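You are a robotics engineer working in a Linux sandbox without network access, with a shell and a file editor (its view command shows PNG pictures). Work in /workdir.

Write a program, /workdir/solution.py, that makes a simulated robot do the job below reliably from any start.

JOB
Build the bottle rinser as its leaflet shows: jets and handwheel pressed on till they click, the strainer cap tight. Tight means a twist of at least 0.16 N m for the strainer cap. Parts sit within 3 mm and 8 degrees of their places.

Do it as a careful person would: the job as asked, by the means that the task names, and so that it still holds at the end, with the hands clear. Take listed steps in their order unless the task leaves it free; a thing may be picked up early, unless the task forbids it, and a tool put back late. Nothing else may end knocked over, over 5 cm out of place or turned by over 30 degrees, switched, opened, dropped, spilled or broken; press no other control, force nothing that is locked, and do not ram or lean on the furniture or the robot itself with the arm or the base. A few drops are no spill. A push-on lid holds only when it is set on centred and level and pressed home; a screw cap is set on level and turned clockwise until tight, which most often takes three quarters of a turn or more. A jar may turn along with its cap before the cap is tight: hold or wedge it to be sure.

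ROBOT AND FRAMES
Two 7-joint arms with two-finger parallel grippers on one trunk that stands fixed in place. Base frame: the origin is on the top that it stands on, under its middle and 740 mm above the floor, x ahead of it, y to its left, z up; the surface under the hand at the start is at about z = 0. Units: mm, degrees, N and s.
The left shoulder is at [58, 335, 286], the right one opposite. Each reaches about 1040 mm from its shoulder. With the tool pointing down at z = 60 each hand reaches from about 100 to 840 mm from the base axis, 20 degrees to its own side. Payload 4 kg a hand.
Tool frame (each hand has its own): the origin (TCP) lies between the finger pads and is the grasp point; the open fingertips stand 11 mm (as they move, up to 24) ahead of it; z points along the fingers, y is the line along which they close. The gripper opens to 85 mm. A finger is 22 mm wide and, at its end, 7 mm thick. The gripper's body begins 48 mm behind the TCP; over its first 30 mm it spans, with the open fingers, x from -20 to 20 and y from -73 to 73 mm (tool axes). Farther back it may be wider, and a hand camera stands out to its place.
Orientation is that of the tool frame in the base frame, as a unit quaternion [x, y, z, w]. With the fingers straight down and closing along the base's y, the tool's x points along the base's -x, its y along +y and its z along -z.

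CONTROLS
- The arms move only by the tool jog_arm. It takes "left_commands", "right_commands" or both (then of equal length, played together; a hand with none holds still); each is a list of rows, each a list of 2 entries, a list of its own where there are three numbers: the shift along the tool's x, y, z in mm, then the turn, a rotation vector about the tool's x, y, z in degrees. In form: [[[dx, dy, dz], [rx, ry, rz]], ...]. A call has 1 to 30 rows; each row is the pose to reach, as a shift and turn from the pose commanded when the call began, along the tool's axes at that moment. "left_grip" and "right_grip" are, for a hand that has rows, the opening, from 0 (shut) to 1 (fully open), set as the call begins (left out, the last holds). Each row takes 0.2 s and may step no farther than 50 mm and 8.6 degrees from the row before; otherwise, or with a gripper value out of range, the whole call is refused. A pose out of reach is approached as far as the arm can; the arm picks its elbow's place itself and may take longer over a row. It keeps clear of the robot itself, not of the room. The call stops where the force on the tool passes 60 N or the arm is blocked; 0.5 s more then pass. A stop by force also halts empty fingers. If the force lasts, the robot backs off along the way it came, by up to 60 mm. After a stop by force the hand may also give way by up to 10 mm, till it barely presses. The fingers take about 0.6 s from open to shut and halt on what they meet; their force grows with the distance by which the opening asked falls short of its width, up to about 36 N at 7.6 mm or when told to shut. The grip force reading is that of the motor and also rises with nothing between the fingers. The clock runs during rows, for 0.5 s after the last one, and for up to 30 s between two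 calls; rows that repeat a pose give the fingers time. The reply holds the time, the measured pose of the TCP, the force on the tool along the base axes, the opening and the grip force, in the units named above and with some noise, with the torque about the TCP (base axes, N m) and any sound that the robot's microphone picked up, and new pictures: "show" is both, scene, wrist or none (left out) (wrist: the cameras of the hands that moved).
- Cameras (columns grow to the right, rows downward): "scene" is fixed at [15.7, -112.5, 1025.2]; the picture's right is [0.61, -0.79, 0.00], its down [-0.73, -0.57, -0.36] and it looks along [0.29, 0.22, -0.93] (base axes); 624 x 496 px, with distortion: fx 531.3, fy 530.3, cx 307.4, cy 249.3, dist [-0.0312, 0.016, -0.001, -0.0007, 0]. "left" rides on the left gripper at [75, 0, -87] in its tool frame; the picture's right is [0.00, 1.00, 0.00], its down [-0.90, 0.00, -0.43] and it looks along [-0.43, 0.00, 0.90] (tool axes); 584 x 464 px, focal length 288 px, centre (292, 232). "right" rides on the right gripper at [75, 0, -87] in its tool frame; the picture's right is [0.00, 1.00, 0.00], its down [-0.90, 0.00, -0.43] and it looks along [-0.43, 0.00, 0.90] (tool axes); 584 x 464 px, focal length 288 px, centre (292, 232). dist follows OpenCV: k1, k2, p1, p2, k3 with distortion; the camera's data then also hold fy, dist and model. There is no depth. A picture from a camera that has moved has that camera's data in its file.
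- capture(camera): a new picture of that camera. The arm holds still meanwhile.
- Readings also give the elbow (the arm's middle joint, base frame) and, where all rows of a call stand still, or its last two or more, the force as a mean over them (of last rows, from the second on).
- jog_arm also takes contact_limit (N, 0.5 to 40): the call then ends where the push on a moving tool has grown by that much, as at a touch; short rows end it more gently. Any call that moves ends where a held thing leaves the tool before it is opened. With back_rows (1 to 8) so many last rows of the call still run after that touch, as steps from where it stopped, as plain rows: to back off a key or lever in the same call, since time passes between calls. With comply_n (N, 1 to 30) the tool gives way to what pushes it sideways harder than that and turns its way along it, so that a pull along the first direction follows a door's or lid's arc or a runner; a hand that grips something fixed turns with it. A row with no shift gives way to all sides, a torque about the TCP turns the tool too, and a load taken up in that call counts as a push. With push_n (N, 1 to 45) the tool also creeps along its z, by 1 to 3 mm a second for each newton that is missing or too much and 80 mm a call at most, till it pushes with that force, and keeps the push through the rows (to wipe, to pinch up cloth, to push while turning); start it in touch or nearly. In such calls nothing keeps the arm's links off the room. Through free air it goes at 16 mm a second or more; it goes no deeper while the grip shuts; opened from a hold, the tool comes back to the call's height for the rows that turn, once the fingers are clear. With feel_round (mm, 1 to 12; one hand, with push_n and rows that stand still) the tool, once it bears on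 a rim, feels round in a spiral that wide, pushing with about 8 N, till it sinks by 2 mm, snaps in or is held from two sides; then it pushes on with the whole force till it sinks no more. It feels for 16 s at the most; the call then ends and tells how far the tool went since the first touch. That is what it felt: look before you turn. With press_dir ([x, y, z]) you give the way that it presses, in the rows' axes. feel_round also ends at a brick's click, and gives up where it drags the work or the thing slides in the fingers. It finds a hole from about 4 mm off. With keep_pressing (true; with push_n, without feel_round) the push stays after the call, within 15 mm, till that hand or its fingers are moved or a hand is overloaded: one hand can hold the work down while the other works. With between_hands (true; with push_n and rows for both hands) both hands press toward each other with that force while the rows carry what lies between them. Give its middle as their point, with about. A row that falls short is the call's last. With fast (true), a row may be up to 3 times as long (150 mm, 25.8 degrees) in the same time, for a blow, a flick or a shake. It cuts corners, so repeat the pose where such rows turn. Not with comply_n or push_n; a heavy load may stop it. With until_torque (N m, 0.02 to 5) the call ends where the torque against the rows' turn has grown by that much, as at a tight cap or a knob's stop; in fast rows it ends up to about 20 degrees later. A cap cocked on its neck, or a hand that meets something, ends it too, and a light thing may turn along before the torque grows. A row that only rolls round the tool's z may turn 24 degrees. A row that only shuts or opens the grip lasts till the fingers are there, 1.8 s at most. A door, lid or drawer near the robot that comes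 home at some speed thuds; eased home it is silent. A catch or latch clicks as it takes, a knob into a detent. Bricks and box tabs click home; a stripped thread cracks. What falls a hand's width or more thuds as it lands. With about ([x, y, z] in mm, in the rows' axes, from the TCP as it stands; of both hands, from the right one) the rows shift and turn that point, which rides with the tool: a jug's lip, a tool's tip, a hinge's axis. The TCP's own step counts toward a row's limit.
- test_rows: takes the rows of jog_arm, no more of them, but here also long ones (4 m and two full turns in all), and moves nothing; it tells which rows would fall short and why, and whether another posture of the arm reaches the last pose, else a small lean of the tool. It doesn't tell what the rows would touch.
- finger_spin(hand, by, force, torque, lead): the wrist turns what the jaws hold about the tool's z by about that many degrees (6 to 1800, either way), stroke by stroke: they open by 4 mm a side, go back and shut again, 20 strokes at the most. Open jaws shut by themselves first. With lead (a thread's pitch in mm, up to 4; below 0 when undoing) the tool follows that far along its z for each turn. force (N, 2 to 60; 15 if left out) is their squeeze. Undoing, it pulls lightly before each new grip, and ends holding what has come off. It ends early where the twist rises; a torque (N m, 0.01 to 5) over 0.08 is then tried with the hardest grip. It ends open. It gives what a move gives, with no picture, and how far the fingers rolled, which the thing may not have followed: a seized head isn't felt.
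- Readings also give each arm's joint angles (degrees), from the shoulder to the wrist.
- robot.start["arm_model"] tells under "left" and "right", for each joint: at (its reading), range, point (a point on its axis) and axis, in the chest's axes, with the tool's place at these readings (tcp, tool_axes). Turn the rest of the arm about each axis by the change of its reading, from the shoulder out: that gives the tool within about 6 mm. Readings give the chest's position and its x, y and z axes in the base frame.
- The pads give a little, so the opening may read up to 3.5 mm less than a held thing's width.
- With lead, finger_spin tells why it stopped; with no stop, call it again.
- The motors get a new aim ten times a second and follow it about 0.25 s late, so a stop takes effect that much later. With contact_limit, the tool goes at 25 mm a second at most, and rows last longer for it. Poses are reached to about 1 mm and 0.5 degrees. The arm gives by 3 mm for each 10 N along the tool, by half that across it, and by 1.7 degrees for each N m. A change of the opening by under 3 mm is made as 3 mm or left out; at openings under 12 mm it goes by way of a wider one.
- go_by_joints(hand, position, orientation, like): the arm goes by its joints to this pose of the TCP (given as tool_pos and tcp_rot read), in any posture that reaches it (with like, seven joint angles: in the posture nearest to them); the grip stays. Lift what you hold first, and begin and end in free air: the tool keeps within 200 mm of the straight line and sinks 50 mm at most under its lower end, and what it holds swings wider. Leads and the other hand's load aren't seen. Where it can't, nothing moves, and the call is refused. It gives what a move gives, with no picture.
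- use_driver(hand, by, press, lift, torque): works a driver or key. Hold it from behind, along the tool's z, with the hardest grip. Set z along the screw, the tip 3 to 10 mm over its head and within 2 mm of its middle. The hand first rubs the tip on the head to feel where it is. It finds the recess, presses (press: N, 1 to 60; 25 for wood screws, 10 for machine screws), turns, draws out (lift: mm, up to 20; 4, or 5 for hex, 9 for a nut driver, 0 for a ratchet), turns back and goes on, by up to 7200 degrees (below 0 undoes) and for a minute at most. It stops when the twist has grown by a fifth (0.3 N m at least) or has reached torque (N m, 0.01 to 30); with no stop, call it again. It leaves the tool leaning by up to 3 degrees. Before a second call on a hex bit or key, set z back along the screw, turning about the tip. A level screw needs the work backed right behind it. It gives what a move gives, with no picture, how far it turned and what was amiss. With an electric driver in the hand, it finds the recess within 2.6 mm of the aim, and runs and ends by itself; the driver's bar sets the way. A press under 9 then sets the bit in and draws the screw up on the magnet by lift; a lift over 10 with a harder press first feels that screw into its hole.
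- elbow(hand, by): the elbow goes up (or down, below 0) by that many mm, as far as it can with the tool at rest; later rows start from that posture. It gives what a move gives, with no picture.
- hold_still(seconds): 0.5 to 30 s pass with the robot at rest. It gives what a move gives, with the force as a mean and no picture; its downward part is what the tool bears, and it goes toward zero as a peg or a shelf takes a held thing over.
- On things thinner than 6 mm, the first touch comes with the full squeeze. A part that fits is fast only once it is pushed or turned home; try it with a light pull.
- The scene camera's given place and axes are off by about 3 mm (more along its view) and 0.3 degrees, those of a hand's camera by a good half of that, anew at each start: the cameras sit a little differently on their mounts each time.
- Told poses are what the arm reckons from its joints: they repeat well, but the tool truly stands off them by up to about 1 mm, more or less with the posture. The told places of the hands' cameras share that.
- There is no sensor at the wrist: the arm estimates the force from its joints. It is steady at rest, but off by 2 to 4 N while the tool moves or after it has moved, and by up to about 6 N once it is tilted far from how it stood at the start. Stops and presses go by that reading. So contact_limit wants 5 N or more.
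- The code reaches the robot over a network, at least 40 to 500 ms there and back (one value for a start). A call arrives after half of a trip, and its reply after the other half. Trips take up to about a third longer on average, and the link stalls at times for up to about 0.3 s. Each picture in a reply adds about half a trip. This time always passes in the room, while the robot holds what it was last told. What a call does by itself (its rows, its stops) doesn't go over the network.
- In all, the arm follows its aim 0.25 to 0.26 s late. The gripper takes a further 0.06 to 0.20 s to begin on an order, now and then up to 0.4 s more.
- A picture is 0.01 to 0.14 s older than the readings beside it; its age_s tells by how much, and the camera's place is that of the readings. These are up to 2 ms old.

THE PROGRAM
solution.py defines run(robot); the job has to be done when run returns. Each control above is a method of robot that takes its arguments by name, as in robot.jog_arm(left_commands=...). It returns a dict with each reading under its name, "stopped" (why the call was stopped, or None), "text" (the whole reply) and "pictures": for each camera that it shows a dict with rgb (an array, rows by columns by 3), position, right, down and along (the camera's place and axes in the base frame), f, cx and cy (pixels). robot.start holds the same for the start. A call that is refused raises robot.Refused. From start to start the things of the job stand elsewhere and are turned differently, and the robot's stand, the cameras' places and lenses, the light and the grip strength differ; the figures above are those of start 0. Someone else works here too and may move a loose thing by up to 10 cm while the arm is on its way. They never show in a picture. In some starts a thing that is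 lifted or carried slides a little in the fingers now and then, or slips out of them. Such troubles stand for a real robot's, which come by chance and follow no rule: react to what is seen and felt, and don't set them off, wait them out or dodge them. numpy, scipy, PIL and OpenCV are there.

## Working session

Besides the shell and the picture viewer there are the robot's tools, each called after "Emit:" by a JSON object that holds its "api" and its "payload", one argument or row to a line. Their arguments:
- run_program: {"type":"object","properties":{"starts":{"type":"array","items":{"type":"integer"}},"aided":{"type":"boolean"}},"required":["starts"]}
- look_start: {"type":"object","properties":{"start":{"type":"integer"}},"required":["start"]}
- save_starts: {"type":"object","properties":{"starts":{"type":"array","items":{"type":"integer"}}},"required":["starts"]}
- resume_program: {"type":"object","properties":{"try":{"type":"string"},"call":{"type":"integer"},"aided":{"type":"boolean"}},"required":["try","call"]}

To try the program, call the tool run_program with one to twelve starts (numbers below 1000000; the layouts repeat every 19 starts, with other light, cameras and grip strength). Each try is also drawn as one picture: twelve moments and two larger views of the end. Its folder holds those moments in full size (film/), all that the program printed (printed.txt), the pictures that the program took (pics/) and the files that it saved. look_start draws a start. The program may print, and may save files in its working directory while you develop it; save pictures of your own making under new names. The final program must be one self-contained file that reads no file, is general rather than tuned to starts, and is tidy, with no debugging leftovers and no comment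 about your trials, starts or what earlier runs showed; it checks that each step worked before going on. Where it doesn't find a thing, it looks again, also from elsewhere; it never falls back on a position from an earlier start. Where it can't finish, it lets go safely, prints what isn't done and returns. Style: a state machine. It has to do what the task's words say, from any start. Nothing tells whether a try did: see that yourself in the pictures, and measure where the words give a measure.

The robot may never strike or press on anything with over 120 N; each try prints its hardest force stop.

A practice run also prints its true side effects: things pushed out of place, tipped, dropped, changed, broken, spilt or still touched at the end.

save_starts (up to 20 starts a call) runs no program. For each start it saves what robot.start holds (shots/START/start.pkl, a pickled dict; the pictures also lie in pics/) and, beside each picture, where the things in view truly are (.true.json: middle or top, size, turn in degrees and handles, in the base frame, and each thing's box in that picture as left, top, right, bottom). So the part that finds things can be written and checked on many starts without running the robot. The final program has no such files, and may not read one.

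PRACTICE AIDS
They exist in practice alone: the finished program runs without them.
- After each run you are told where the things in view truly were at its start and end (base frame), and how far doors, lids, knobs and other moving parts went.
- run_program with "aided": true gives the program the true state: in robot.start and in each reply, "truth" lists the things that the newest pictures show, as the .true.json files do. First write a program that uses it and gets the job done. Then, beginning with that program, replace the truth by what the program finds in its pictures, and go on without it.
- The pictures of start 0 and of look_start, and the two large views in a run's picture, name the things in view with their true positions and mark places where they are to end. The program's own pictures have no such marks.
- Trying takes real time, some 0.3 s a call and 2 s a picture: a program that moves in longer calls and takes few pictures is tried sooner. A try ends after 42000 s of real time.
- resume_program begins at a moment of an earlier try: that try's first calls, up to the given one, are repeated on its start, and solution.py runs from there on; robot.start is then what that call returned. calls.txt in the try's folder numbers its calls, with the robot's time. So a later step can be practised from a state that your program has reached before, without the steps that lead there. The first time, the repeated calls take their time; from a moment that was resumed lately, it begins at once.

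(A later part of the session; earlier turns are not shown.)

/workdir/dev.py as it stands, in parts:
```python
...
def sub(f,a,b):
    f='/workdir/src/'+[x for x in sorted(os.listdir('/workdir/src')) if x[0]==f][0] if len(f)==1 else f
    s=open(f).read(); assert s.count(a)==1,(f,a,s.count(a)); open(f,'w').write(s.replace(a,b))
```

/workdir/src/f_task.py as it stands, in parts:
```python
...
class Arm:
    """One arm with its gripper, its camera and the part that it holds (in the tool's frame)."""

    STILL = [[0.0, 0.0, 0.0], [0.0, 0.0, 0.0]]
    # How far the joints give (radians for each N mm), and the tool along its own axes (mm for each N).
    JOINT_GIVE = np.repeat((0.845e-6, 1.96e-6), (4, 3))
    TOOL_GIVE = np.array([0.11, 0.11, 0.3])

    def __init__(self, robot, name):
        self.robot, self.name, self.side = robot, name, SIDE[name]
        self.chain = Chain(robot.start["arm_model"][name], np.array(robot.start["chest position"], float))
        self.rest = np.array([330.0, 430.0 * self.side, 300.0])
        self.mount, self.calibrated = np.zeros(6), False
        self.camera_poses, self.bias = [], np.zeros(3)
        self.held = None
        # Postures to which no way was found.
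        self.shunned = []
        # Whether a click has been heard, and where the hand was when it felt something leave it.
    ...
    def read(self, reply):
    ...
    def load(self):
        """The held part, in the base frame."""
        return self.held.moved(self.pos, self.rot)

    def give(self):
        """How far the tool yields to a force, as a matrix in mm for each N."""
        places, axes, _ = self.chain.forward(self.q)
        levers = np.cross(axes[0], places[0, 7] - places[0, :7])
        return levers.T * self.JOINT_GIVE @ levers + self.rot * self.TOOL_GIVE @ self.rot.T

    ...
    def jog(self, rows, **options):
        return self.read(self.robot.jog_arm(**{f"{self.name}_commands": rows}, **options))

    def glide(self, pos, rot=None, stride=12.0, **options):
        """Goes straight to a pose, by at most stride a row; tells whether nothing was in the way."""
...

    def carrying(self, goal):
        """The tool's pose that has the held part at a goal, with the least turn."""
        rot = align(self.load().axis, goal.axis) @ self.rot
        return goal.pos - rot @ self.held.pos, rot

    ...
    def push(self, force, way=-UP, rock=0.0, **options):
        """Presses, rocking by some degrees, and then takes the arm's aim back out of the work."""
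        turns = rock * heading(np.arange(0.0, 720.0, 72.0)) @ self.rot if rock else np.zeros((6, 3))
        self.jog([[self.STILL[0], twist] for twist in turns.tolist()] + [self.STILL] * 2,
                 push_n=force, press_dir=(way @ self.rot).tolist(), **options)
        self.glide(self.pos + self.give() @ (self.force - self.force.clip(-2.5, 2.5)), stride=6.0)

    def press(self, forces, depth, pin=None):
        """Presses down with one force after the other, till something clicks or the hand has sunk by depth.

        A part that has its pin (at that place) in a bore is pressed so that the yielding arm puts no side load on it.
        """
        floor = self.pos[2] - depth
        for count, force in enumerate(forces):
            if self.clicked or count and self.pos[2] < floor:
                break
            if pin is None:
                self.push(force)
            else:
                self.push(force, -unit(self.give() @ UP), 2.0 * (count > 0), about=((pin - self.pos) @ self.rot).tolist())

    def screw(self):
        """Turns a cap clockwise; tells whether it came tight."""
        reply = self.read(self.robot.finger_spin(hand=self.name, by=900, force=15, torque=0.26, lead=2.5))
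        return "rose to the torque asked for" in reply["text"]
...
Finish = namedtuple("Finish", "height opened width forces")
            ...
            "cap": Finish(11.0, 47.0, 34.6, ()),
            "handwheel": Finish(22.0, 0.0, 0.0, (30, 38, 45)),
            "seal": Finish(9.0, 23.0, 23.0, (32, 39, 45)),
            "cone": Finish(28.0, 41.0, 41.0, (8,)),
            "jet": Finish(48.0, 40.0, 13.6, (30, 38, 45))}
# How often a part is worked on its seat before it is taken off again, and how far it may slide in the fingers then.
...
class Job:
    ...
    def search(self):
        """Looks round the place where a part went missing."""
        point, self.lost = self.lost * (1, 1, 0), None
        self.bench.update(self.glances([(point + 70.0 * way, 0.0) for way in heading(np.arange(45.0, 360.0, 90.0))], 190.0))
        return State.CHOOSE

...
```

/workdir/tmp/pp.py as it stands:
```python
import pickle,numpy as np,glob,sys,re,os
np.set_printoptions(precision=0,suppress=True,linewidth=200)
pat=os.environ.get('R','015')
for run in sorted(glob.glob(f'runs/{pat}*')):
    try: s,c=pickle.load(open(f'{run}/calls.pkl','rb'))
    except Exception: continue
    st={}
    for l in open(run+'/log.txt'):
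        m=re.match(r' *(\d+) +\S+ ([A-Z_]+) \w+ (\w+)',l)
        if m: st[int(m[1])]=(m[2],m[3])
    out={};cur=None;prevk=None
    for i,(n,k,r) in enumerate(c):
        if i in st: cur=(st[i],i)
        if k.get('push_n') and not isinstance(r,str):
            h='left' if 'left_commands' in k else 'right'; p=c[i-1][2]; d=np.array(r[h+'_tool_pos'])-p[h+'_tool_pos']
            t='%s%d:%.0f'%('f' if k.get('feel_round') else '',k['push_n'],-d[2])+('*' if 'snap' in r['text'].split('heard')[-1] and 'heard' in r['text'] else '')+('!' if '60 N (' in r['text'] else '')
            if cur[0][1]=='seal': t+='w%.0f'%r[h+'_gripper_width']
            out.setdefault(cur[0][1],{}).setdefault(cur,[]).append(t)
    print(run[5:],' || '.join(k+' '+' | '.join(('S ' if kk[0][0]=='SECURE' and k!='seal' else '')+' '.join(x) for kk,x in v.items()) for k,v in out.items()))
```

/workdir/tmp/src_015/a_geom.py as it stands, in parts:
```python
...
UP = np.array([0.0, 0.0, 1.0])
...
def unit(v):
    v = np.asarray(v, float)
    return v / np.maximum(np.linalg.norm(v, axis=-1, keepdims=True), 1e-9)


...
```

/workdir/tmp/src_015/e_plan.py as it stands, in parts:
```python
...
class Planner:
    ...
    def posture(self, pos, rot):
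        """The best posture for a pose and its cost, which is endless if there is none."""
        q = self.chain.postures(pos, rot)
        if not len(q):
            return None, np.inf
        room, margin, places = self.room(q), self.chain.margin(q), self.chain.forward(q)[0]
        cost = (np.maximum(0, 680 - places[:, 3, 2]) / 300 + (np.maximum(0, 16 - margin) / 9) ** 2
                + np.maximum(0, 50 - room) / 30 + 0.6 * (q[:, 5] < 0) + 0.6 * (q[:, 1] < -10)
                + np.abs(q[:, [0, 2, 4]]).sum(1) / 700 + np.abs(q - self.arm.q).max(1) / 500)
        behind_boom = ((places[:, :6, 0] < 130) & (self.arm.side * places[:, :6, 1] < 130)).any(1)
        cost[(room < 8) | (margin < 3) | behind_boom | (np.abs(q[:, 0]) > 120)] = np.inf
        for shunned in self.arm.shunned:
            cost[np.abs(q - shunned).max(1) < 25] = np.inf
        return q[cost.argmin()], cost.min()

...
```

```bash
cd /workdir && python3 - <<'EOF'
from dev import sub
sub('f','''        self.jog([[self.STILL[0], twist] for twist in turns.tolist()] + [self.STILL] * 2,
                 push_n=force, press_dir=(way @ self.rot).tolist(), **options)
        self.glide(self.pos + self.give() @ (self.force - self.force.clip(-2.5, 2.5)), stride=6.0)
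''','''        self.jog([[self.STILL[0], twist] for twist in turns.tolist()] + [self.STILL] * 2,
                 push_n=min(force, self.PUSH_LIMIT), press_dir=(way @ self.rot).tolist(), **options)
        if force > self.PUSH_LIMIT and not self.clicked:
            self.shift(self.give() @ UP * (self.PUSH_LIMIT - force))
        self.shift(self.give() @ (self.force - self.force.clip(-2.5, 2.5)))
''')
sub('f','''    def carrying(self, goal):''','''    def shift(self, step):
        """Moves the arm's aim by a step, wherever the tool itself is held up."""
        self.jog([[(share * step @ self.rot).tolist(), self.STILL[1]] for share in (0.25, 0.5, 0.75, 1.0)])

    def carrying(self, goal):''')
sub('f','''    TOOL_GIVE = np.array([0.11, 0.11, 0.3])
''','''    TOOL_GIVE = np.array([0.11, 0.11, 0.3])
    # The most that the arm presses with by itself; more takes a deeper aim.
    PUSH_LIMIT = 45
''')
sub('f','''        A part that has its pin (at that place) in a bore is pressed so that the yielding arm puts no side load on it.
        """
        floor = self.pos[2] - depth
        for count, force in enumerate(forces):
            if self.clicked or count and self.pos[2] < floor:
                break
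            if pin is None:
                self.push(force)
            else:
                self.push(force, -unit(self.give() @ UP), 2.0 * (count > 0), about=((pin - self.pos) @ self.rot).tolist())
''','''        A part that has its pin (at that place) in a bore is pressed so that the yielding arm puts no side load on it.
        Bare fingertips go more nearly straight down, so as to stay on a part that gives way at once.
        """
        start, slant = self.pos, unit(self.give() @ UP)
        for count, force in enumerate(forces):
            if self.clicked or count and self.pos[2] < start[2] - depth:
                break
            if pin is not None:
                self.push(force, -slant, 2.0 * (count > 0), about=((pin - self.pos) @ self.rot).tolist())
                continue
            if np.linalg.norm((start - self.pos)[:2]) > 1:
                self.shift((start - self.pos) * (1, 1, 0))
            self.push(force, -unit(slant + UP))
''')
sub('f','''"handwheel": Finish(22.0, 0.0, 0.0, (30, 38, 45)),
            "seal": Finish(9.0, 23.0, 23.0, (32, 39, 45)),''','''"handwheel": Finish(22.0, 0.0, 0.0, (30, 38, 45, 52)),
            "seal": Finish(9.0, 23.0, 23.0, (32, 39, 45, 52)),''')
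sub('f','''"jet": Finish(48.0, 40.0, 13.6, (30, 38, 45))}''','''"jet": Finish(48.0, 40.0, 13.6, (30, 38, 45, 52))}''')
sub('e','''0.6 * (q[:, 5] < 0)''','''3.0 * (q[:, 5] < 8)''')
EOF
./mk; cat lg >/dev/null; grep -n "def sub" -A12 dev.py
```

```text
2188 solution.py
101:def sub(f,a,b):
102-    f='/workdir/src/'+[x for x in sorted(os.listdir('/workdir/src')) if x[0]==f][0] if len(f)==1 else f
103-    s=open(f).read(); assert s.count(a)==1,(f,a,s.count(a)); open(f,'w').write(s.replace(a,b))
```

Emit:
{"api": "run_program", "payload": {
  "starts": [12,17,3,4,8],
  "aided": true
}}

```text
start 12: the program ran to its end; ended at 1253 s after 602 calls; force stops 0; side effects: none; picture: runs/016_start12/film.png
truly, at the start (base frame, mm): cup seal middle [280.0, 148.0, 17.0], turned -87.0 degrees; neck cone middle [189.0, 337.0, 14.0], turned -94.0 degrees; cup seal middle [364.0, 256.0, 17.0], turned -89.0 degrees; neck cone middle [345.0, 173.0, 26.0], turned -90.0 degrees; cup seal middle [355.0, 348.0, 17.0], turned -126.0 degrees; neck cone middle [427.0, 346.0, 26.0], turned -12.0 degrees; cup seal middle [397.0, -150.0, 17.0], turned 151.0 degrees; neck cone middle [423.0, 202.0, 26.0], turned -177.0 degrees; mesh strainer middle [205.0, -150.0, 17.0], turned -14.0 degrees; spray jet middle [349.0, -162.0, 22.0], turned -83.0 degrees; spray jet middle [507.0, -197.0, 10.0], turned -11.0 degrees; spray jet middle [445.0, -234.0, 57.0], turned -90.0 degrees; spray jet middle [386.0, -322.0, 22.0], turned -10.0 degrees; strainer cap middle [326.0, -282.0, 26.0], turned -127.0 degrees; valve handwheel middle [229.0, -318.0, 23.0], turned 170.0 degrees; rinser leaflet middle [627.0, -27.0, 133.0], turned -91.0 degrees
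truly, at the end (base frame, mm): cup seal middle [285.0, -16.0, 43.0], turned 171.0 degrees; neck cone middle [285.0, 70.0, 61.0], turned -114.0 degrees; neck cone middle [370.0, 70.0, 61.0], turned 19.0 degrees; neck cone middle [285.0, -16.0, 61.0], turned -56.0 degrees; cup seal middle [370.0, 71.0, 43.0], turned 120.0 degrees; neck cone middle [371.0, -16.0, 61.0], turned 120.0 degrees; spray jet middle [370.0, 70.0, 82.0], turned -127.0 degrees; spray jet middle [284.0, 70.0, 81.0], turned 6.0 degrees; spray jet middle [371.0, -16.0, 81.0], turned 32.0 degrees; spray jet middle [285.0, -16.0, 81.0], turned -125.0 degrees; strainer cap middle [372.0, -88.0, 64.0], turned -20.0 degrees; valve handwheel middle [285.0, -88.0, 59.0], turned -41.0 degrees; blue work t-shirt middle [355.0, 567.0, 44.0], its own corners (two of the hem, then the upper outer ends) [[450.0, 577.0, 5.0], [345.0, 548.0, 2.0], [435.0, 697.0, 12.0], [425.0, 508.0, 1.0]], the middle of its top edge [244.0, 600.0, 5.0], 12% lying open
pick: the handwheel isn't where it was
the rinser is built
calls 602 t 1252.7 real 2224 cpu 86 {'survey': 1, 'choose': 18, 'inspect': 17, 'pick': 16, 'carry': 18, 'insert': 15, 'engage': 7, 'leave': 15, 'examine': 20, 'secure': 5, 'recover': 1, 'offer': 3, 'take': 3, 'finish': 1}

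start 17: the program ran to its end; ended at 1447 s after 646 calls; force stops 0; side effects: none; picture: runs/016_start17/film.png
truly, at the start (base frame, mm): cup seal middle [250.0, 57.0, 17.0], turned -128.0 degrees; neck cone middle [200.0, 162.0, 20.0], turned 173.0 degrees; cup seal middle [265.0, 255.0, 14.0], turned 102.0 degrees; neck cone middle [345.0, 73.0, 26.0], turned -90.0 degrees; cup seal middle [313.0, 245.0, 17.0], turned 88.0 degrees; neck cone middle [450.0, 223.0, 26.0], turned 69.0 degrees; cup seal middle [356.0, -282.0, 17.0], turned -115.0 degrees; neck cone middle [461.0, 80.0, 26.0], turned -111.0 degrees; mesh strainer middle [257.0, -247.0, 29.0], turned 66.0 degrees; spray jet middle [500.0, -140.0, 15.0], turned 138.0 degrees; spray jet middle [519.0, -312.0, 10.0], turned -154.0 degrees; spray jet middle [396.0, -399.0, 22.0], turned -179.0 degrees; spray jet middle [345.0, -396.0, 22.0], turned 115.0 degrees; strainer cap middle [388.0, -468.0, 20.0], turned 46.0 degrees; valve handwheel middle [192.0, -266.0, 11.0], turned 30.0 degrees; rinser leaflet middle [627.0, -101.0, 133.0], turned -92.0 degrees
truly, at the end (base frame, mm): cup seal middle [371.0, -115.0, 43.0], turned 151.0 degrees; neck cone middle [370.0, -29.0, 61.0], turned -71.0 degrees; cup seal middle [284.0, -29.0, 43.0], turned -34.0 degrees; neck cone middle [370.0, -116.0, 61.0], turned -87.0 degrees; cup seal middle [284.0, -116.0, 43.0], turned 83.0 degrees; neck cone middle [284.0, -30.0, 61.0], turned 169.0 degrees; cup seal middle [370.0, -29.0, 43.0], turned -105.0 degrees; neck cone middle [284.0, -116.0, 61.0], turned -110.0 degrees; spray jet middle [370.0, -116.0, 81.0], turned -80.0 degrees; spray jet middle [285.0, -116.0, 81.0],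 turned 76.0 degrees; spray jet middle [284.0, -29.0, 81.0], turned 164.0 degrees; spray jet middle [370.0, -29.0, 81.0], turned 167.0 degrees; strainer cap middle [372.0, -188.0, 64.0], turned 34.0 degrees; valve handwheel middle [285.0, -188.0, 59.0], turned 62.0 degrees; blue work t-shirt middle [355.0, 468.0, 44.0], its own corners (two of the hem, then the upper outer ends) [[449.0, 477.0, 5.0], [344.0, 448.0, 2.0], [435.0, 597.0, 12.0], [424.0, 408.0, 1.0]], the middle of its top edge [244.0, 500.0, 5.0], 12% lying open; rinser base middle [338.0, -100.0, 36.0], turned -90.0 degrees
pick: the cone isn't where it was
pick: the fingers didn't close on the jet alone
the rinser is built
calls 646 t 1446.8 real 2492 cpu 95 {'survey': 1, 'choose': 20, 'inspect': 19, 'pick': 18, 'carry': 19, 'insert': 15, 'engage': 7, 'leave': 15, 'examine': 20, 'secure': 5, 'recover': 2, 'offer': 4, 'take': 4, 'set_down': 1, 'finish': 1}

start 3: the program ran to its end; ended at 1376 s after 615 calls; force stops 1, the hardest at 91 N; side effects: none; picture: runs/016_start3/film.png
truly, at the start (base frame, mm): cup seal middle [372.0, 355.0, 14.0], turned 80.0 degrees; neck cone middle [201.0, 313.0, 20.0], turned -98.0 degrees; cup seal middle [211.0, 227.0, 13.0], turned 18.0 degrees; neck cone middle [345.0, 173.0, 26.0], turned -90.0 degrees; cup seal middle [298.0, 287.0, 17.0], turned 165.0 degrees; neck cone middle [489.0, 266.0, 21.0], turned -35.0 degrees; cup seal middle [390.0, -183.0, 17.0], turned 79.0 degrees; neck cone middle [430.0, 173.0, 26.0], turned -90.0 degrees; mesh strainer middle [174.0, 113.0, 17.0], turned -77.0 degrees; spray jet middle [484.0, -86.0, 17.0], turned 148.0 degrees; spray jet middle [445.0, -182.0, 57.0], turned -90.0 degrees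; spray jet middle [323.0, -291.0, 22.0], turned 175.0 degrees; spray jet middle [380.0, -391.0, 10.0], turned -110.0 degrees; strainer cap middle [382.0, -282.0, 26.0], turned 26.0 degrees; valve handwheel middle [315.0, -345.0, 23.0], turned 140.0 degrees; rinser leaflet middle [622.0, -2.0, 133.0], turned -90.0 degrees
truly, at the end (base frame, mm): neck cone middle [370.0, 70.0, 61.0], turned -13.0 degrees; cup seal middle [285.0, -16.0, 43.0], turned 8.0 degrees; neck cone middle [370.0, -16.0, 61.0], turned -126.0 degrees; neck cone middle [284.0, 70.0, 61.0], turned -151.0 degrees; cup seal middle [370.0, 70.0, 43.0], turned 87.0 degrees; neck cone middle [284.0, -16.0, 61.0], turned -91.0 degrees; spray jet middle [371.0, -16.0, 81.0], turned -37.0 degrees; spray jet middle [370.0, 70.0, 81.0], turned 5.0 degrees; spray jet middle [284.0, 70.0, 81.0], turned 141.0 degrees; spray jet middle [283.0, -15.0, 81.0], turned -60.0 degrees; strainer cap middle [372.0, -88.0, 64.0], turned 138.0 degrees; valve handwheel middle [285.0, -88.0, 59.0], turned -117.0 degrees; blue work t-shirt middle [355.0, 568.0, 44.0], its own corners (two of the hem, then the upper outer ends) [[449.0, 577.0, 5.0], [344.0, 548.0, 2.0], [435.0, 697.0, 12.0], [424.0, 508.0, 1.0]], the middle of its top edge [244.0, 600.0, 5.0], 12% lying open
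the rinser is built
calls 615 t 1376.2 real 2399 cpu 96 {'survey': 1, 'choose': 17, 'inspect': 16, 'pick': 16, 'carry': 18, 'insert': 15, 'engage': 7, 'leave': 15, 'examine': 20, 'secure': 5, 'set_down': 1, 'offer': 3, 'take': 3, 'finish': 1}

start 4: the program ran to its end; ended at 1440 s after 686 calls; force stops 0; side effects: none; picture: runs/016_start4/film.png
truly, at the start (base frame, mm): cup seal middle [212.0, 293.0, 14.0], turned -103.0 degrees; neck cone middle [321.0, 254.0, 26.0], turned 167.0 degrees; cup seal middle [272.0, 339.0, 17.0], turned 131.0 degrees; neck cone middle [345.0, 173.0, 26.0], turned -90.0 degrees; cup seal middle [241.0, 193.0, 17.0], turned 140.0 degrees; neck cone middle [459.0, 288.0, 26.0], turned -128.0 degrees; cup seal middle [357.0, -162.0, 17.0], turned -90.0 degrees; neck cone middle [453.0, 188.0, 26.0], turned -5.0 degrees; mesh strainer middle [245.0, -180.0, 29.0], turned -57.0 degrees; spray jet middle [487.0, 78.0, 17.0], turned 50.0 degrees; spray jet middle [403.0, -174.0, 22.0], turned -159.0 degrees; spray jet middle [372.0, -398.0, 10.0], turned 124.0 degrees; spray jet middle [430.0, -358.0, 16.0], turned -97.0 degrees; strainer cap middle [362.0, -248.0, 26.0], turned 16.0 degrees; valve handwheel middle [179.0, -125.0, 11.0], turned 68.0 degrees; rinser leaflet middle [633.0, -24.0, 133.0], turned -90.0 degrees
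truly, at the end (base frame, mm): neck cone middle [370.0, -15.0, 61.0], turned 17.0 degrees; cup seal middle [285.0, -16.0, 43.0], turned 1.0 degrees; neck cone middle [370.0, 71.0, 61.0], turned -15.0 degrees; neck cone middle [284.0, 70.0, 61.0], turned -132.0 degrees; neck cone middle [285.0, -15.0, 61.0], turned 5.0 degrees; spray jet middle [370.0, -16.0, 81.0], turned 162.0 degrees; spray jet middle [370.0, 70.0, 81.0], turned 164.0 degrees; spray jet middle [284.0, -16.0, 80.0], turned 91.0 degrees; spray jet middle [284.0, 70.0, 81.0], turned 164.0 degrees; strainer cap middle [373.0, -88.0, 64.0], turned 118.0 degrees; valve handwheel middle [286.0, -88.0, 59.0], turned 28.0 degrees; blue work t-shirt middle [355.0, 568.0, 44.0], its own corners (two of the hem, then the upper outer ends) [[449.0, 577.0, 5.0], [344.0, 548.0, 2.0], [435.0, 697.0, 12.0], [424.0, 508.0, 1.0]], the middle of its top edge [244.0, 600.0, 5.0], 12% lying open
pick: the cone isn't in the fingers
the rinser is built
calls 686 t 1439.8 real 2468 cpu 89 {'survey': 1, 'choose': 22, 'inspect': 19, 'pick': 18, 'carry': 20, 'insert': 16, 'engage': 8, 'leave': 16, 'examine': 21, 'search': 2, 'secure': 5, 'set_down': 1, 'recover': 1, 'offer': 4, 'take': 4, 'finish': 1}

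start 8: the program ran to its end; ended at 1283 s after 644 calls; force stops 0; side effects: none; picture: runs/016_start8/film.png
truly, at the start (base frame, mm): cup seal middle [134.0, 222.0, 5.0], turned -140.0 degrees; neck cone middle [339.0, 295.0, 26.0], turned -60.0 degrees; cup seal middle [205.0, 179.0, 11.0], turned 16.0 degrees; neck cone middle [335.0, 212.0, 26.0], turned 94.0 degrees; cup seal middle [278.0, 225.0, 17.0], turned 180.0 degrees; neck cone middle [432.0, 328.0, 26.0], turned -123.0 degrees; cup seal middle [399.0, -222.0, 17.0], turned -72.0 degrees; neck cone middle [438.0, 215.0, 26.0], turned -175.0 degrees; mesh strainer middle [237.0, -294.0, 29.0], turned -23.0 degrees; spray jet middle [488.0, -60.0, 10.0], turned -161.0 degrees; spray jet middle [497.0, -204.0, 10.0], turned 9.0 degrees; spray jet middle [347.0, -238.0, 22.0], turned 70.0 degrees; spray jet middle [356.0, -325.0, 22.0], turned -166.0 degrees; strainer cap middle [408.0, -337.0, 26.0], turned -121.0 degrees; valve handwheel middle [298.0, -301.0, 23.0], turned -104.0 degrees; rinser leaflet middle [626.0, 10.0, 133.0], turned -89.0 degrees
truly, at the end (base frame, mm): neck cone middle [370.0, 70.0, 61.0], turned 53.0 degrees; cup seal middle [284.0, -16.0, 43.0], turned 167.0 degrees; neck cone middle [284.0, 69.0, 61.0], turned 92.0 degrees; neck cone middle [285.0, -16.0, 61.0], turned -146.0 degrees; neck cone middle [370.0, -16.0, 61.0], turned 77.0 degrees; spray jet middle [370.0, -16.0, 81.0], turned -177.0 degrees; spray jet middle [284.0, 70.0, 81.0], turned -171.0 degrees; spray jet middle [284.0, -17.0, 81.0], turned 75.0 degrees; spray jet middle [370.0, 70.0, 81.0], turned -130.0 degrees; strainer cap middle [372.0, -88.0, 64.0], turned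 -120.0 degrees; valve handwheel middle [285.0, -88.0, 59.0], turned -124.0 degrees; blue work t-shirt middle [355.0, 568.0, 44.0], its own corners (two of the hem, then the upper outer ends) [[449.0, 577.0, 5.0], [344.0, 548.0, 2.0], [435.0, 697.0, 12.0], [424.0, 508.0, 1.0]], the middle of its top edge [244.0, 600.0, 5.0], 12% lying open
the rinser is built
calls 644 t 1283.0 real 2191 cpu 87 {'survey': 2, 'choose': 17, 'inspect': 15, 'pick': 15, 'carry': 19, 'insert': 15, 'engage': 7, 'leave': 15, 'examine': 21, 'secure': 6, 'offer': 4, 'take': 4, 'finish': 1}
```

```bash
cd /workdir; cp -r src tmp/src_016; R=016 python3 - < tmp/pp.py; n=$(grep -n "passed its limit" runs/016_start3/log.txt | head -1 | cut -d: -f1); sed -n "$((n-14)),$((n+12))p" runs/016_start3/log.txt | cut -c1-220
```

```text
016_start12 handwheel 30:8 38:7* || seal 32:0w24 39:15w24 | 32:13w22 | 32:14w24 | 32:15w23 || jet f15:6 30:3 | f15:5 30:5* | f15:5 30:5* | f15:6 30:5*
016_start17 handwheel f15:7 30:0 38:11* || seal 32:12w24 | 32:15w24 | 32:12w24 | 32:12w24 || jet f15:5 30:5* | f15:5 30:5* | f15:5 30:4* | f15:5 30:6*
016_start3 handwheel f15:7 30:2* || seal 32:3w24 39:1w24 45:2w25 45:1w25 | 32:13w24 | 32:14w23 | 32:14w24 || jet 30:9* | f15:5 30:6* | f15:6 30:5* | f15:7 30:4 38:13*
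016_start4 strainer f9:20 || handwheel 30:4* || seal 32:14w24 | 32:14w24 | 32:14w24 | 32:14w23 || jet f15:6 30:2 38:6* | f15:6 30:5* | f15:6 30:3 38:3* | f15:4 30:3 38:7*
016_start8 handwheel f15:7 30:2* || seal 32:14w23 | 32:12w23 | 32:14w24 | 32:3w24 39:14w24 || jet f15:5 30:5* | f15:6 30:4* | f15:6 30:4* | f15:3 | S 30:4*
 177  496.4    base True [327.   -0.7  40.9] yaw -0.18 score 0.70
 178  498.5       jog r {'contact_limit': 10} [370.7, 69.5, 90.8] F [1.5, -1.2, -0.6] w 22.8 
 179  500.9       jog r {'contact_limit': 7} [370.3, 70.0, 83.4] F [1.3, 0.7, 0.9] w 22.4 ['stopped in row 8 (right hand): the force on the tool changed by as much as was asked; the commanded pose now l']
 180  503.3       jog r {'push_n': 32} [371.4, 70.6, 80.7] F [1.8, -2.2, 33.0] w 23.6 
 181  504.9       jog r  [371.5, 70.8, 82.1] F [1.9, -2.4, 7.6] w 23.6 
 182  506.5       jog r  [371.5, 70.7, 82.3] F [3.3, -2.2, 7.6] w 23.2 
 183  508.9       jog r {'push_n': 39} [371.5, 71.3, 81.5] F [-0.7, -5.6, 40.3] w 24.4 
 184  510.5       jog r  [371.9, 71.2, 82.4] F [0.0, -2.7, 7.5] w 23.2 
 185  511.8       jog r  [371.9, 70.8, 82.9] F [1.9, 0.0, 2.0] w 22.8 ['stopped in row 1 (right hand): the held thing left the tool; the commanded pose is now the measured one']
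 186  514.2       jog r {'push_n': 45} [371.8, 71.7, 81.4] F [-2.2, -6.4, 46.7] w 24.8 
 187  515.9       jog r  [372.1, 71.2, 81.9] F [-3.6, -4.5, 7.6] w 23.2 
 188  517.5       jog r  [372.3, 70.9, 82.2] F [-0.9, -3.3, 7.6] w 23.2 
 189  519.9       jog r {'push_n': 45} [372.2, 71.5, 81.5] F [-4.3, -8.3, 48.4] w 24.8 
 190  521.5       jog r  [372.0, 71.2, 81.2] F [-5.0, -8.9, 53.7] w 25.2 
 191  522.6       jog r  [370.4, 69.1, 71.3] F [0.9, 0.2, -0.1] w 22.8 ['stopped in row 2 (right hand): the force on the tool passed its limit at 91 N (the readings are from after the']
 192  524.2       jog r  [370.3, 69.5, 99.5] F [0.2, -2.8, -0.5] w 22.8 
 192  524.2 EXAMINE right seal [43.  70.8]
 193  526.7       go_ r  [324.5, 29.9, 143.1] F [-0.7, 1.2, 0.2] w 22.8 
 195  529.0       go_ r  [324.7, 110.0, 142.6] F [-0.8, 1.0, 1.4] w 22.8 
 196  529.0    base True [326.4  -0.7  40.8] yaw 0.17 score 0.78
 196  529.0    seated [ 0.4 -0.1 -1.9] tilt 1.4 score 0.97 err [-1.3  0.   1.1] tilt 1/0 0.1s
 196  529.0 CHOOSE right seal [43.  70.8]
 197  534.7       go_ r  [329.9, -429.9, 300.2] F [1.3, 0.3, -0.3] w 22.8 
 197  534.7 INSPECT left seal [ 43.  -15.2]
 198  539.2       go_ l  [337.1, 243.8, 103.2] F [2.8, 1.7, 0.3] w 27.2 
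 200  541.7       go_ l  [270.3, 235.2, 103.2] F [3.7, 0.2, -0.3] w 27.2 
 201  541.7    update {} 0.4s
```

```bash
cd /workdir && python3 - <<'EOF'
import pickle,glob,re
for run in sorted(glob.glob('runs/01[3-6]*')):
    try: s,c=pickle.load(open(run+'/calls.pkl','rb'))
    except Exception: continue
    for i,(n,k,r) in enumerate(c):
        if not isinstance(r,str) and 'passed its limit' in (r.get('stopped') or ''):
            print(run,i+1,{a:b for a,b in k.items() if not a.endswith('commands')})
            print('   ',[l for l in r['text'].split('\n') if not l.startswith(('left_','right_','chest','left j','right j'))])
EOF
```

```text
runs/013_start18 349 {'push_n': 32, 'press_dir': [-0.0003459463783113618, -0.0019696946973219156, 0.9999980003099523]}
    ['t: 761.5', 'stops so far: 1, the hardest at 60 N', 'stopped in row 7 (left hand): the force on the tool passed its limit at 60 N (the readings are from after the stop); the commanded pose is now the measured one']
runs/015_start0 340 {'push_n': 32, 'press_dir': [-0.0011477268410118396, -0.0016376102487607954, 0.9999980004758872]}
    ['t: 701.2', 'stops so far: 1, the hardest at 60 N', 'stopped in row 5 (left hand): the force on the tool passed its limit at 60 N (the readings are from after the stop); the commanded pose is now the measured one']
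runs/015_start5 315 {}
    ['t: 632.0', 'stops so far: 1, the hardest at 60 N', 'stopped in row 2 (left hand): the force on the tool passed its limit at 60 N (the readings are from after the stop); the commanded pose is now the measured one']
runs/016_start3 191 {}
    ['t: 522.6', 'stops so far: 1, the hardest at 91 N', 'stopped in row 2 (right hand): the force on the tool passed its limit at 91 N (the readings are from after the stop); the commanded pose is now the measured one']
```

```bash
cd /workdir && cat > tmp/sl.py <<'EOF'
import re,glob,os,pickle,numpy as np
for run in sorted(glob.glob('runs/'+os.environ.get('R','01[56]')+'*')):
    L=open(run+'/log.txt').read().split('\n')
    for i,l in enumerate(L):
        if re.search(r'SECURE \w+ seal',l):
            seat=L[i-1][12:].strip()[:100]
            j=i+1; out=[]
            while 'EXAMINE' not in L[j] and 'TROUBLE' not in L[j]:
                m=re.search(r"jog . (\{.*?\})? ?\[(.*?)\] F \[(.*?)\]",L[j])
                if m and m[1] and "'contact_limit': 7" in m[1]: p0=np.array(eval(m[2])); out.append('z0 %.1f'%p0[2])
                if m and m[1] and 'push_n' in m[1]:
                    p=np.array(eval(m[2]))-p0; out.append('%s:(%.1f %.1f %.1f)F%s'%(re.search(r"push_n': (\d+)",m[1])[1],*p,np.round(eval(m[3])).astype(int).tolist()))
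                j+=1
            print(run[5:].replace('_start','/'),l.split()[3][0],seat.replace('seated ','').replace('score ','s').replace(' 0.1s',''),'|',' '.join(out[:3]).replace(', ',','))
EOF
python3 - < tmp/sl.py; grep -n "seal" src/b_shapes.py; grep -n -i "boss" src/b_shapes.py
```

```text
015/0 r [0.8 1.2 9.9] tilt 1.5 s0.97 err [0.3 0.5 0.7] tilt 2/4 | z0 83.1 32:(0.8 1.4 -2.5)F[-7,-3,32] 39:(1.7 7.5 -2.9)F[-8,-6,38]
015/0 r [0.2 0.2 7. ] tilt 7.2 s0.96 err [ 0.   0.1 -0.3] tilt 7/11 | z0 80.9 39:(1.3 -0.7 -12.7)F[-8,-9,34] 45:(3.1 0.3 -13.2)F[-9,-12,45]
015/0 l [ 0.6 -0.2 11.2] tilt 2.4 s0.96 err [ 2.3 -1.1 -1.1] tilt 2/1 | z0 82.6 32:(1.9 -1.7 -2.3)F[-4,6,31] 39:(3.5 -4.0 -7.3)F[-8,7,39]
015/0 l [-0.3 -0.4  4.4] tilt 1.1 s0.96 err [ 2.2 -0.9 -2. ] tilt 1/9 | z0 76.5 39:(1.0 -2.1 -8.4)F[-6,7,39]
015/0 l [ 0.  -1.7 10.6] tilt 7.0 s0.94 err [ 1.9 -0.4 -1.3] tilt 7/2 | z0 82.6 32:(0.7 -1.8 -2.0)F[-5,5,32] 39:(1.0 -2.8 -2.3)F[-8,9,40]
015/0 l [ 1.  -0.2  9.9] tilt 5.0 s0.94 err [ 2.2  0.4 -1.3] tilt 5/0 | z0 82.4 32:(0.2 0.1 -3.8)F[0,2,-1] 39:(0.7 0.1 -14.5)F[-3,8,38]
015/1 l [-0.3 -1.  11.5] tilt 2.2 s0.96 err [-1.3  1.4  0.1] tilt 2/0 | z0 81.8 32:(0.5 -1.4 -13.4)F[-4,5,30]
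015/1 l [-0.4 -0.8 11.2] tilt 3.7 s0.95 err [-1.   1.2  0.1] tilt 4/0 | z0 82.3 32:(0.3 -0.7 -2.0)F[-1,6,31] 39:(1.9 -3.6 -14.6)F[-2,7,34]
015/1 r [ 0.2 -0.7  8.5] tilt 1.3 s0.96 err [ 0.3 -0.5 -1.2] tilt 1/4 | z0 81.0 32:(1.5 1.8 -13.3)F[-4,-3,32]
015/1 l [ 1.1  1.4 10.2] tilt 7.8 s0.96 err [-0.2  1.1  0.6] tilt 8/6 | z0 82.2 32:(0.1 -1.5 -14.3)F[-1,2,29]
015/16 l [ 0.  -0.5 11.2] tilt 1.2 s0.96 err [0.3 0.8 0.3] tilt 1/0 | z0 81.1 32:(0.7 -0.8 -12.8)F[-7,2,30]
015/16 l [-0.2 -0.4  9.2] tilt 0.9 s0.96 err [-0.   0.6 -1. ] tilt 1/1 | z0 80.8 32:(1.0 -0.8 -12.7)F[-3,1,30]
015/16 l [ 0.   0.1 12.5] tilt 3.6 s0.96 err [-0.   1.   0.2] tilt 4/2 | z0 82.0 32:(-0.3 -1.9 -13.7)F[-6,3,31]
015/16 l [ 0.8  1.  11.2] tilt 5.3 s0.95 err [ 0.9  0.5 -0.4] tilt 5/5 | z0 82.9 32:(0.3 -0.2 -14.7)F[-3,2,31]
015/5 r [ 0.1  0.5 11.1] tilt 0.9 s0.96 err [0.1 0.2 0.6] tilt 1/1 | z0 82.4 32:(0.0 1.6 -2.8)F[-4,-8,32] 39:(3.0 3.8 -14.8)F[-6,-11,40]
015/5 l [ 0.3  0.7 11. ] tilt 0.4 s0.96 err [ 0.5 -0.2 -0.3] tilt 0/1 | z0 82.4 32:(0.9 -1.8 -14.1)F[-5,2,31]
015/5 l [-0.6 -0.2 11.2] tilt 4.7 s0.95 err [-0.2 -0.   0.7] tilt 5/1 | z0 82.8 32:(0.4 -0.9 -14.5)F[-2,2,29]
015/5 l [ 0.2 -0.4  9.9] tilt 1.2 s0.96 err [ 0.2 -0.2  0.6] tilt 1/1 | z0 80.3 32:(-0.2 -0.5 -12.5)F[0,4,34] 39:(2.0 -2.8 -12.6)F[-1,3,38]
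015/7 l [ 1.1  0.2 12.1] tilt 0.5 s0.96 err [-1.  -0.7  2. ] tilt 1/1 | z0 82.4 32:(1.2 -2.7 -14.2)F[-4,4,30]
015/7 r [0.2 0.7 9.9] tilt 8.0 s0.95 err [ 1.   0.4 -0.4] tilt 8/0 | z0 81.8 32:(1.5 2.4 -13.1)F[-3,-5,31]
015/7 l [ 0.2  0.7 12.1] tilt 0.8 s0.96 err [-0.9 -0.7  1.8] tilt 1/1 | z0 82.3 32:(0.3 -1.2 -14.2)F[-1,5,30]
015/7 l [ 1.6  0.  11. ] tilt 2.3 s0.96 err [-0.9 -0.6  1. ] tilt 2/2 | z0 82.8 32:(0.9 -0.8 -2.7)F[-4,5,32] 39:(1.1 -1.3 -14.8)F[-5,4,36]
016/12 r [-0.   0.7 10.4] tilt 1.0 s0.96 err [-0.3 -0.6  0.3] tilt 1/0 | z0 82.3 32:(0.2 0.2 -0.5)F[-3,-6,33] 39:(-0.4 -1.0 -14.8)F[-3,-5,40]
016/12 l [ 0.1 -0.7 10.7] tilt 2.7 s0.95 err [ 1.2 -1.  -0.6] tilt 3/3 | z0 80.9 32:(0.0 1.5 -12.6)F[-3,3,30]
016/12 l [ 0.4 -0.  11.5] tilt 1.0 s0.96 err [ 0.5 -0.7 -0.4] tilt 1/1 | z0 82.1 32:(0.0 -0.7 -13.8)F[0,3,31]
016/12 l [ 1.5  0.9 10.8] tilt 7.4 s0.94 err [ 0.2 -0.9  0.1] tilt 7/4 | z0 82.5 32:(-0.2 0.6 -14.6)F[-3,0,33]
016/17 l [-0.2  0.5  8.8] tilt 5.8 s0.95 err [ 0.  -0.9  0.3] tilt 6/11 | z0 80.3 32:(0.0 -0.1 -12.0)F[-3,0,31]
016/17 l [-1.   0.7 10.6] tilt 5.7 s0.95 err [-0.1 -0.2  0.4] tilt 6/13 | z0 83.2 32:(1.9 0.4 -15.3)F[0,1,30]
016/17 r [-0.7 -0.1  8.3] tilt 3.6 s0.96 err [-0.   0.7 -1.4] tilt 4/0 | z0 80.4 32:(0.8 -0.2 -12.5)F[0,-2,30]
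016/17 l [0.8 0.3 9.2] tilt 1.6 s0.96 err [-0.7 -1.1 -0.3] tilt 2/3 | z0 80.4 32:(-0.5 1.3 -12.5)F[-3,0,33]
016/3 r [ 1.4 -0.5 11.4] tilt 1.0 s0.97 err [-0.6 -0.6  1.3] tilt 1/2 | z0 83.4 32:(1.1 0.6 -2.7)F[2,-2,33] 39:(1.2 1.3 -1.9)F[-1,-6,40]
016/3 l [-0.1 -0.2 11.7] tilt 1.2 s0.96 err [0.2 2.1 0.6] tilt 1/0 | z0 80.8 32:(-0.3 0.8 -12.7)F[0,1,31]
016/3 l [ 1.3 -0.7 12.2] tilt 6.5 s0.96 err [-0.3  1.1  0.7] tilt 6/6 | z0 83.4 32:(-1.4 0.5 -13.7)F[0,-1,13]
016/3 l [ 1.3 -0.2  9.5] tilt 9.3 s0.95 err [ 0.2  0.6 -0.5] tilt 9/3 | z0 82.1 32:(-0.3 0.1 -14.2)F[-1,0,32]
016/4 l [-0.2  1.  11.7] tilt 2.7 s0.96 err [0.7 1.  0.2] tilt 3/3 | z0 82.4 32:(-0.4 0.3 -14.3)F[-3,-1,32]
016/4 r [-0.3  1.5  9.7] tilt 9.1 s0.95 err [ 0.8  0.3 -1. ] tilt 9/0 | z0 82.0 32:(-0.2 -0.7 -13.6)F[-2,-2,31]
016/4 l [ 0.8 -0.9 12.2] tilt 1.6 s0.97 err [0.7 0.8 0.6] tilt 2/1 | z0 82.4 32:(-1.0 0.6 -14.5)F[-3,1,32]
016/4 l [ 1.2 -0.4 11.3] tilt 0.5 s0.95 err [0.1 1.  0.1] tilt 1/1 | z0 82.4 32:(-0.6 0.2 -14.1)F[-3,2,26]
016/8 r [ 0.8 -0.1  9.8] tilt 2.8 s0.96 err [ 0.7 -0.1  0.5] tilt 3/0 | z0 82.1 32:(-0.4 -0.4 -13.9)F[-3,-3,33]
016/8 l [-0.1  0.5 11.5] tilt 1.1 s0.96 err [-0.2 -1.  -0.4] tilt 1/1 | z0 80.7 32:(-0.3 -0.1 -12.2)F[-2,2,33]
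016/8 l [-0.4 -0.5 12.5] tilt 8.3 s0.95 err [-0.5 -1.1 -1.1] tilt 8/12 | z0 81.6 32:(0.2 0.4 -13.6)F[-1,4,34]
016/8 l [ 1.5  0.1 10. ] tilt 5.0 s0.94 err [0.  0.3 0.1] tilt 5/3 | z0 83.1 32:(0.2 -0.3 -2.7)F[-1,2,31] 39:(-0.9 -0.3 -15.2)F[-1,2,39]
148:    "seal": Lathe([(10.4, 0, 0, "blue"), (16.2, 0, 0, ""), (16.7, 0.4, 1, "blue"), (17, 8.5, 1, ""), (16.4, 9, 0, "blue"),
124:BOSS = Lathe([(0, 0, 0, ""), (9, 0, 0.5, ""), (9, 11.7, 0.5, ""), (8, 12.2, 0, ""), (4.1, 12.2, 1, ""), (4.1, 2, 0, ""),
129:BOSS_PLACES = [np.array([x, y, 0.0]) for x in (42.95, -42.95) for y in (70.75, -15.15)]
136:    bare = [(BOSS, place) for place in BOSS_PLACES] + [(HOUSING, HOUSING_PLACE), (STEM, STEM_PLACE)]
```

```bash
cd /workdir && sed -n 178,183p runs/016_start3/calls.txt | cut -c1-150; cat > solution.py <<'EOF'
import numpy as np
def show(tag,r,h='right'):
    print(tag,r['t'],r[h+'_tool_pos'],r[h+'_ft_force'],r[h+'_gripper_width'],[l for l in r['text'].split('\n') if not l.startswith(('left_','right_','chest','t:'))])
S=[[0,0,0],[0,0,0]]
def run(robot):
    show('start',robot.start)
    show('feel',robot.jog_arm(right_commands=[S]*8,push_n=32,feel_round=3))
    show('up',robot.jog_arm(right_commands=[[[0,0,-4.0*i],[0,0,0]] for i in range(1,12)]))
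EOF
```

```text
178 498.5 s jog_arm
179 500.9 s jog_arm
180 503.3 s jog_arm
181 504.9 s jog_arm
182 506.5 s jog_arm
183 508.9 s jog_arm
```

Emit:
{"api": "resume_program", "payload": {
  "try": "016_start3",
  "call": 179
}}

```text
start 3: the program ran to its end; ended at 516 s after 2 calls; force stops 0; side effects: none; picture: runs/017_start3/film.png
truly, at the start (base frame, mm): cup seal middle [372.0, 355.0, 14.0], turned 80.0 degrees; neck cone middle [201.0, 313.0, 20.0], turned -98.0 degrees; cup seal middle [211.0, 227.0, 13.0], turned 18.0 degrees; neck cone middle [345.0, 173.0, 26.0], turned -90.0 degrees; cup seal middle [298.0, 287.0, 17.0], turned 165.0 degrees; neck cone middle [489.0, 266.0, 21.0], turned -35.0 degrees; cup seal middle [390.0, -183.0, 17.0], turned 79.0 degrees; neck cone middle [430.0, 173.0, 26.0], turned -90.0 degrees; mesh strainer middle [174.0, 113.0, 17.0], turned -77.0 degrees; spray jet middle [484.0, -86.0, 17.0], turned 148.0 degrees; spray jet middle [445.0, -182.0, 57.0], turned -90.0 degrees; spray jet middle [323.0, -291.0, 22.0], turned 175.0 degrees; spray jet middle [380.0, -391.0, 10.0], turned -110.0 degrees; strainer cap middle [382.0, -282.0, 26.0], turned 26.0 degrees; valve handwheel middle [315.0, -345.0, 23.0], turned 140.0 degrees; rinser leaflet middle [622.0, -2.0, 133.0], turned -90.0 degrees
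truly, at the end (base frame, mm): cup seal middle [372.0, 355.0, 14.0], turned 80.0 degrees; neck cone middle [201.0, 313.0, 20.0], turned -98.0 degrees; cup seal middle [211.0, 228.0, 13.0], turned 18.0 degrees; neck cone middle [345.0, 173.0, 26.0], turned -90.0 degrees; cup seal middle [298.0, 287.0, 17.0], turned 165.0 degrees; neck cone middle [489.0, 267.0, 21.0], turned -35.0 degrees; cup seal middle [370.0, 70.0, 45.0], turned 79.0 degrees; neck cone middle [430.0, 173.0, 26.0], turned -90.0 degrees; spray jet middle [485.0, -87.0, 17.0], turned 141.0 degrees; spray jet middle [445.0, -182.0, 57.0], turned -90.0 degrees; spray jet middle [323.0, -291.0, 22.0], turned 175.0 degrees; strainer cap middle [372.0, -88.0, 64.0], turned 138.0 degrees; valve handwheel middle [285.0, -88.0, 59.0], turned -117.0 degrees; rinser base middle [338.0, 0.0, 36.0], turned -90.0 degrees; yellow parts board middle [347.0, 0.0, 14.0], turned -90.0 degrees; rinser leaflet middle [622.0, -2.0, 133.0], turned -90.0 degrees
start 500.9 [370.2, 70.0, 83.3] [1.3, 0.7, 0.9] 22.4 ["right joints allow a turn about the tool's z of: [170.0, -280.0]", "stopped in row 8 (right hand): the force on the tool changed by as much as was asked; the commanded pose now lies on the row's line, as far along as the tool got"]
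feel 513.0 [373.1, 67.3, 74.6] [-0.7, -0.9, 2.8] 22.8 ["right joints allow a turn about the tool's z of: [170.0, -270.0]", 'the right tool went since the first touch: [2.8, -2.9, -8.7]', 'stopped in row 8 (right hand): it sank and bears again, or is held from two sides; the commanded pose is now the measured one']
up 516.0 [374.4, 66.5, 118.3] [-0.1, -1.6, -1.6] 22.8 ["right joints allow a turn about the tool's z of: [170.0, -270.0]"]
```

```bash
cd /workdir; cat > solution.py <<'EOF'
import numpy as np
from scipy.spatial.transform import Rotation
def show(tag,r,h='right'):
    print(tag,r['t'],r[h+'_tool_pos'],r[h+'_ft_force'],r[h+'_gripper_width'],[l for l in r['text'].split('\n') if not l.startswith(('left','right','chest','t:'))])
    return r
S=[[0,0,0],[0,0,0]]
def run(robot):
    r=show('start',robot.start)
    R=Rotation.from_quat(r['right_tcp_rot']).as_matrix()
    def sh(d,**k): return show('sh',robot.jog_arm(right_commands=[[(np.array(d)*s@R).tolist(),[0,0,0]] for s in (.25,.5,.75,1)],**k))
    r=show('feel',robot.jog_arm(right_commands=[S]*8,push_n=12,feel_round=3))
    r=sh([0,0,5])
    p=np.array(r['right_tool_pos'])
    r=sh([370.3-p[0],70.0-p[1],0])
    r=sh([0,0,-8],contact_limit=7)
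    r=show('push',robot.jog_arm(right_commands=[S]*8,push_n=32))
    show('up',robot.jog_arm(right_commands=[[[0,0,-4.0*i],[0,0,0]] for i in range(1,12)]))
EOF
```

```text
(no output)
```

Emit:
{"api": "resume_program", "payload": {
  "try": "016_start3",
  "call": 181
}}

```text
start 3: the program ran to its end; ended at 531 s after 6 calls; force stops 0; side effects: none; picture: runs/018_start3/film.png
truly, at the start (base frame, mm): cup seal middle [372.0, 355.0, 14.0], turned 80.0 degrees; neck cone middle [201.0, 313.0, 20.0], turned -98.0 degrees; cup seal middle [211.0, 227.0, 13.0], turned 18.0 degrees; neck cone middle [345.0, 173.0, 26.0], turned -90.0 degrees; cup seal middle [298.0, 287.0, 17.0], turned 165.0 degrees; neck cone middle [489.0, 266.0, 21.0], turned -35.0 degrees; cup seal middle [390.0, -183.0, 17.0], turned 79.0 degrees; neck cone middle [430.0, 173.0, 26.0], turned -90.0 degrees; mesh strainer middle [174.0, 113.0, 17.0], turned -77.0 degrees; spray jet middle [484.0, -86.0, 17.0], turned 148.0 degrees; spray jet middle [445.0, -182.0, 57.0], turned -90.0 degrees; spray jet middle [323.0, -291.0, 22.0], turned 175.0 degrees; spray jet middle [380.0, -391.0, 10.0], turned -110.0 degrees; strainer cap middle [382.0, -282.0, 26.0], turned 26.0 degrees; valve handwheel middle [315.0, -345.0, 23.0], turned 140.0 degrees; rinser leaflet middle [622.0, -2.0, 133.0], turned -90.0 degrees
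truly, at the end (base frame, mm): cup seal middle [372.0, 355.0, 14.0], turned 80.0 degrees; neck cone middle [201.0, 313.0, 20.0], turned -98.0 degrees; cup seal middle [211.0, 228.0, 13.0], turned 18.0 degrees; neck cone middle [345.0, 173.0, 26.0], turned -90.0 degrees; cup seal middle [298.0, 287.0, 17.0], turned 165.0 degrees; neck cone middle [489.0, 267.0, 21.0], turned -35.0 degrees; cup seal middle [370.0, 70.0, 42.0], turned 79.0 degrees; neck cone middle [430.0, 173.0, 26.0], turned -90.0 degrees; spray jet middle [323.0, -290.0, 22.0], turned 175.0 degrees; strainer cap middle [372.0, -88.0, 64.0], turned 138.0 degrees; valve handwheel middle [285.0, -88.0, 59.0], turned -117.0 degrees; rinser base middle [338.0, 0.0, 36.0], turned -90.0 degrees; yellow parts board middle [347.0, 0.0, 14.0], turned -90.0 degrees; rinser leaflet middle [622.0, -2.0, 133.0], turned -90.0 degrees; blue work t-shirt middle [355.0, 568.0, 44.0], its own corners (two of the hem, then the upper outer ends) [[449.0, 577.0, 5.0], [344.0, 548.0, 2.0], [435.0, 697.0, 12.0], [424.0, 508.0, 1.0]], the middle of its top edge [244.0, 600.0, 5.0], 12% lying open
start 504.9 [371.6, 70.8, 82.1] [1.9, -2.4, 7.6] 23.6 []
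feel 521.9 [364.6, 66.5, 75.3] [2.1, -0.3, 7.6] 22.8 ['the right tool went since the first touch: [-7.1, -4.2, -7.2]']
sh 523.5 [362.3, 65.9, 75.9] [2.5, 1.1, 0.4] 22.8 []
sh 525.1 [370.0, 69.2, 76.0] [-0.5, 0.4, 3.6] 22.8 []
sh 526.6 [370.7, 69.0, 75.5] [1.3, 0.2, 1.2] 22.8 ["stopped in row 4 (right hand): the force on the tool changed by as much as was asked; the commanded pose now lies on the row's line, as far along as the tool got"]
push 529.0 [371.2, 70.7, 68.7] [-5.2, -6.9, 31.7] 24.0 []
up 531.0 [371.0, 69.8, 75.5] [0.1, -1.3, -1.2] 22.8 ['stopped in row 7 (right hand): the held thing left the tool; the commanded pose is now the measured one']
```

```bash
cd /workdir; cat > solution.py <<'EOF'
import numpy as np
from scipy.spatial.transform import Rotation
def show(tag,r,h='right'):
    print(tag,r['t'],r[h+'_tool_pos'],r[h+'_ft_force'],r[h+'_gripper_width'],[l for l in r['text'].split('\n') if not l.startswith(('left','right','chest','t:'))])
    return r
S=[[0,0,0],[0,0,0]]
def run(robot):
    r=show('start',robot.start)
    R=Rotation.from_quat(r['right_tcp_rot']).as_matrix()
    a=np.radians(np.arange(1,25)*30.0); rad=3.5*np.minimum(1,np.minimum(np.arange(1,25),np.arange(23,-1,-1))/4)
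    rows=[[[q*np.cos(b),q*np.sin(b),0.0],[0,0,0]] for q,b in zip(rad,a)]
    r=show('circle',robot.jog_arm(right_commands=rows+[S],push_n=12))
    r=show('push',robot.jog_arm(right_commands=[S]*8,push_n=32))
    show('up',robot.jog_arm(right_commands=[[[0,0,-4.0*i],[0,0,0]] for i in range(1,12)]))
EOF
```

```text
(no output)
```

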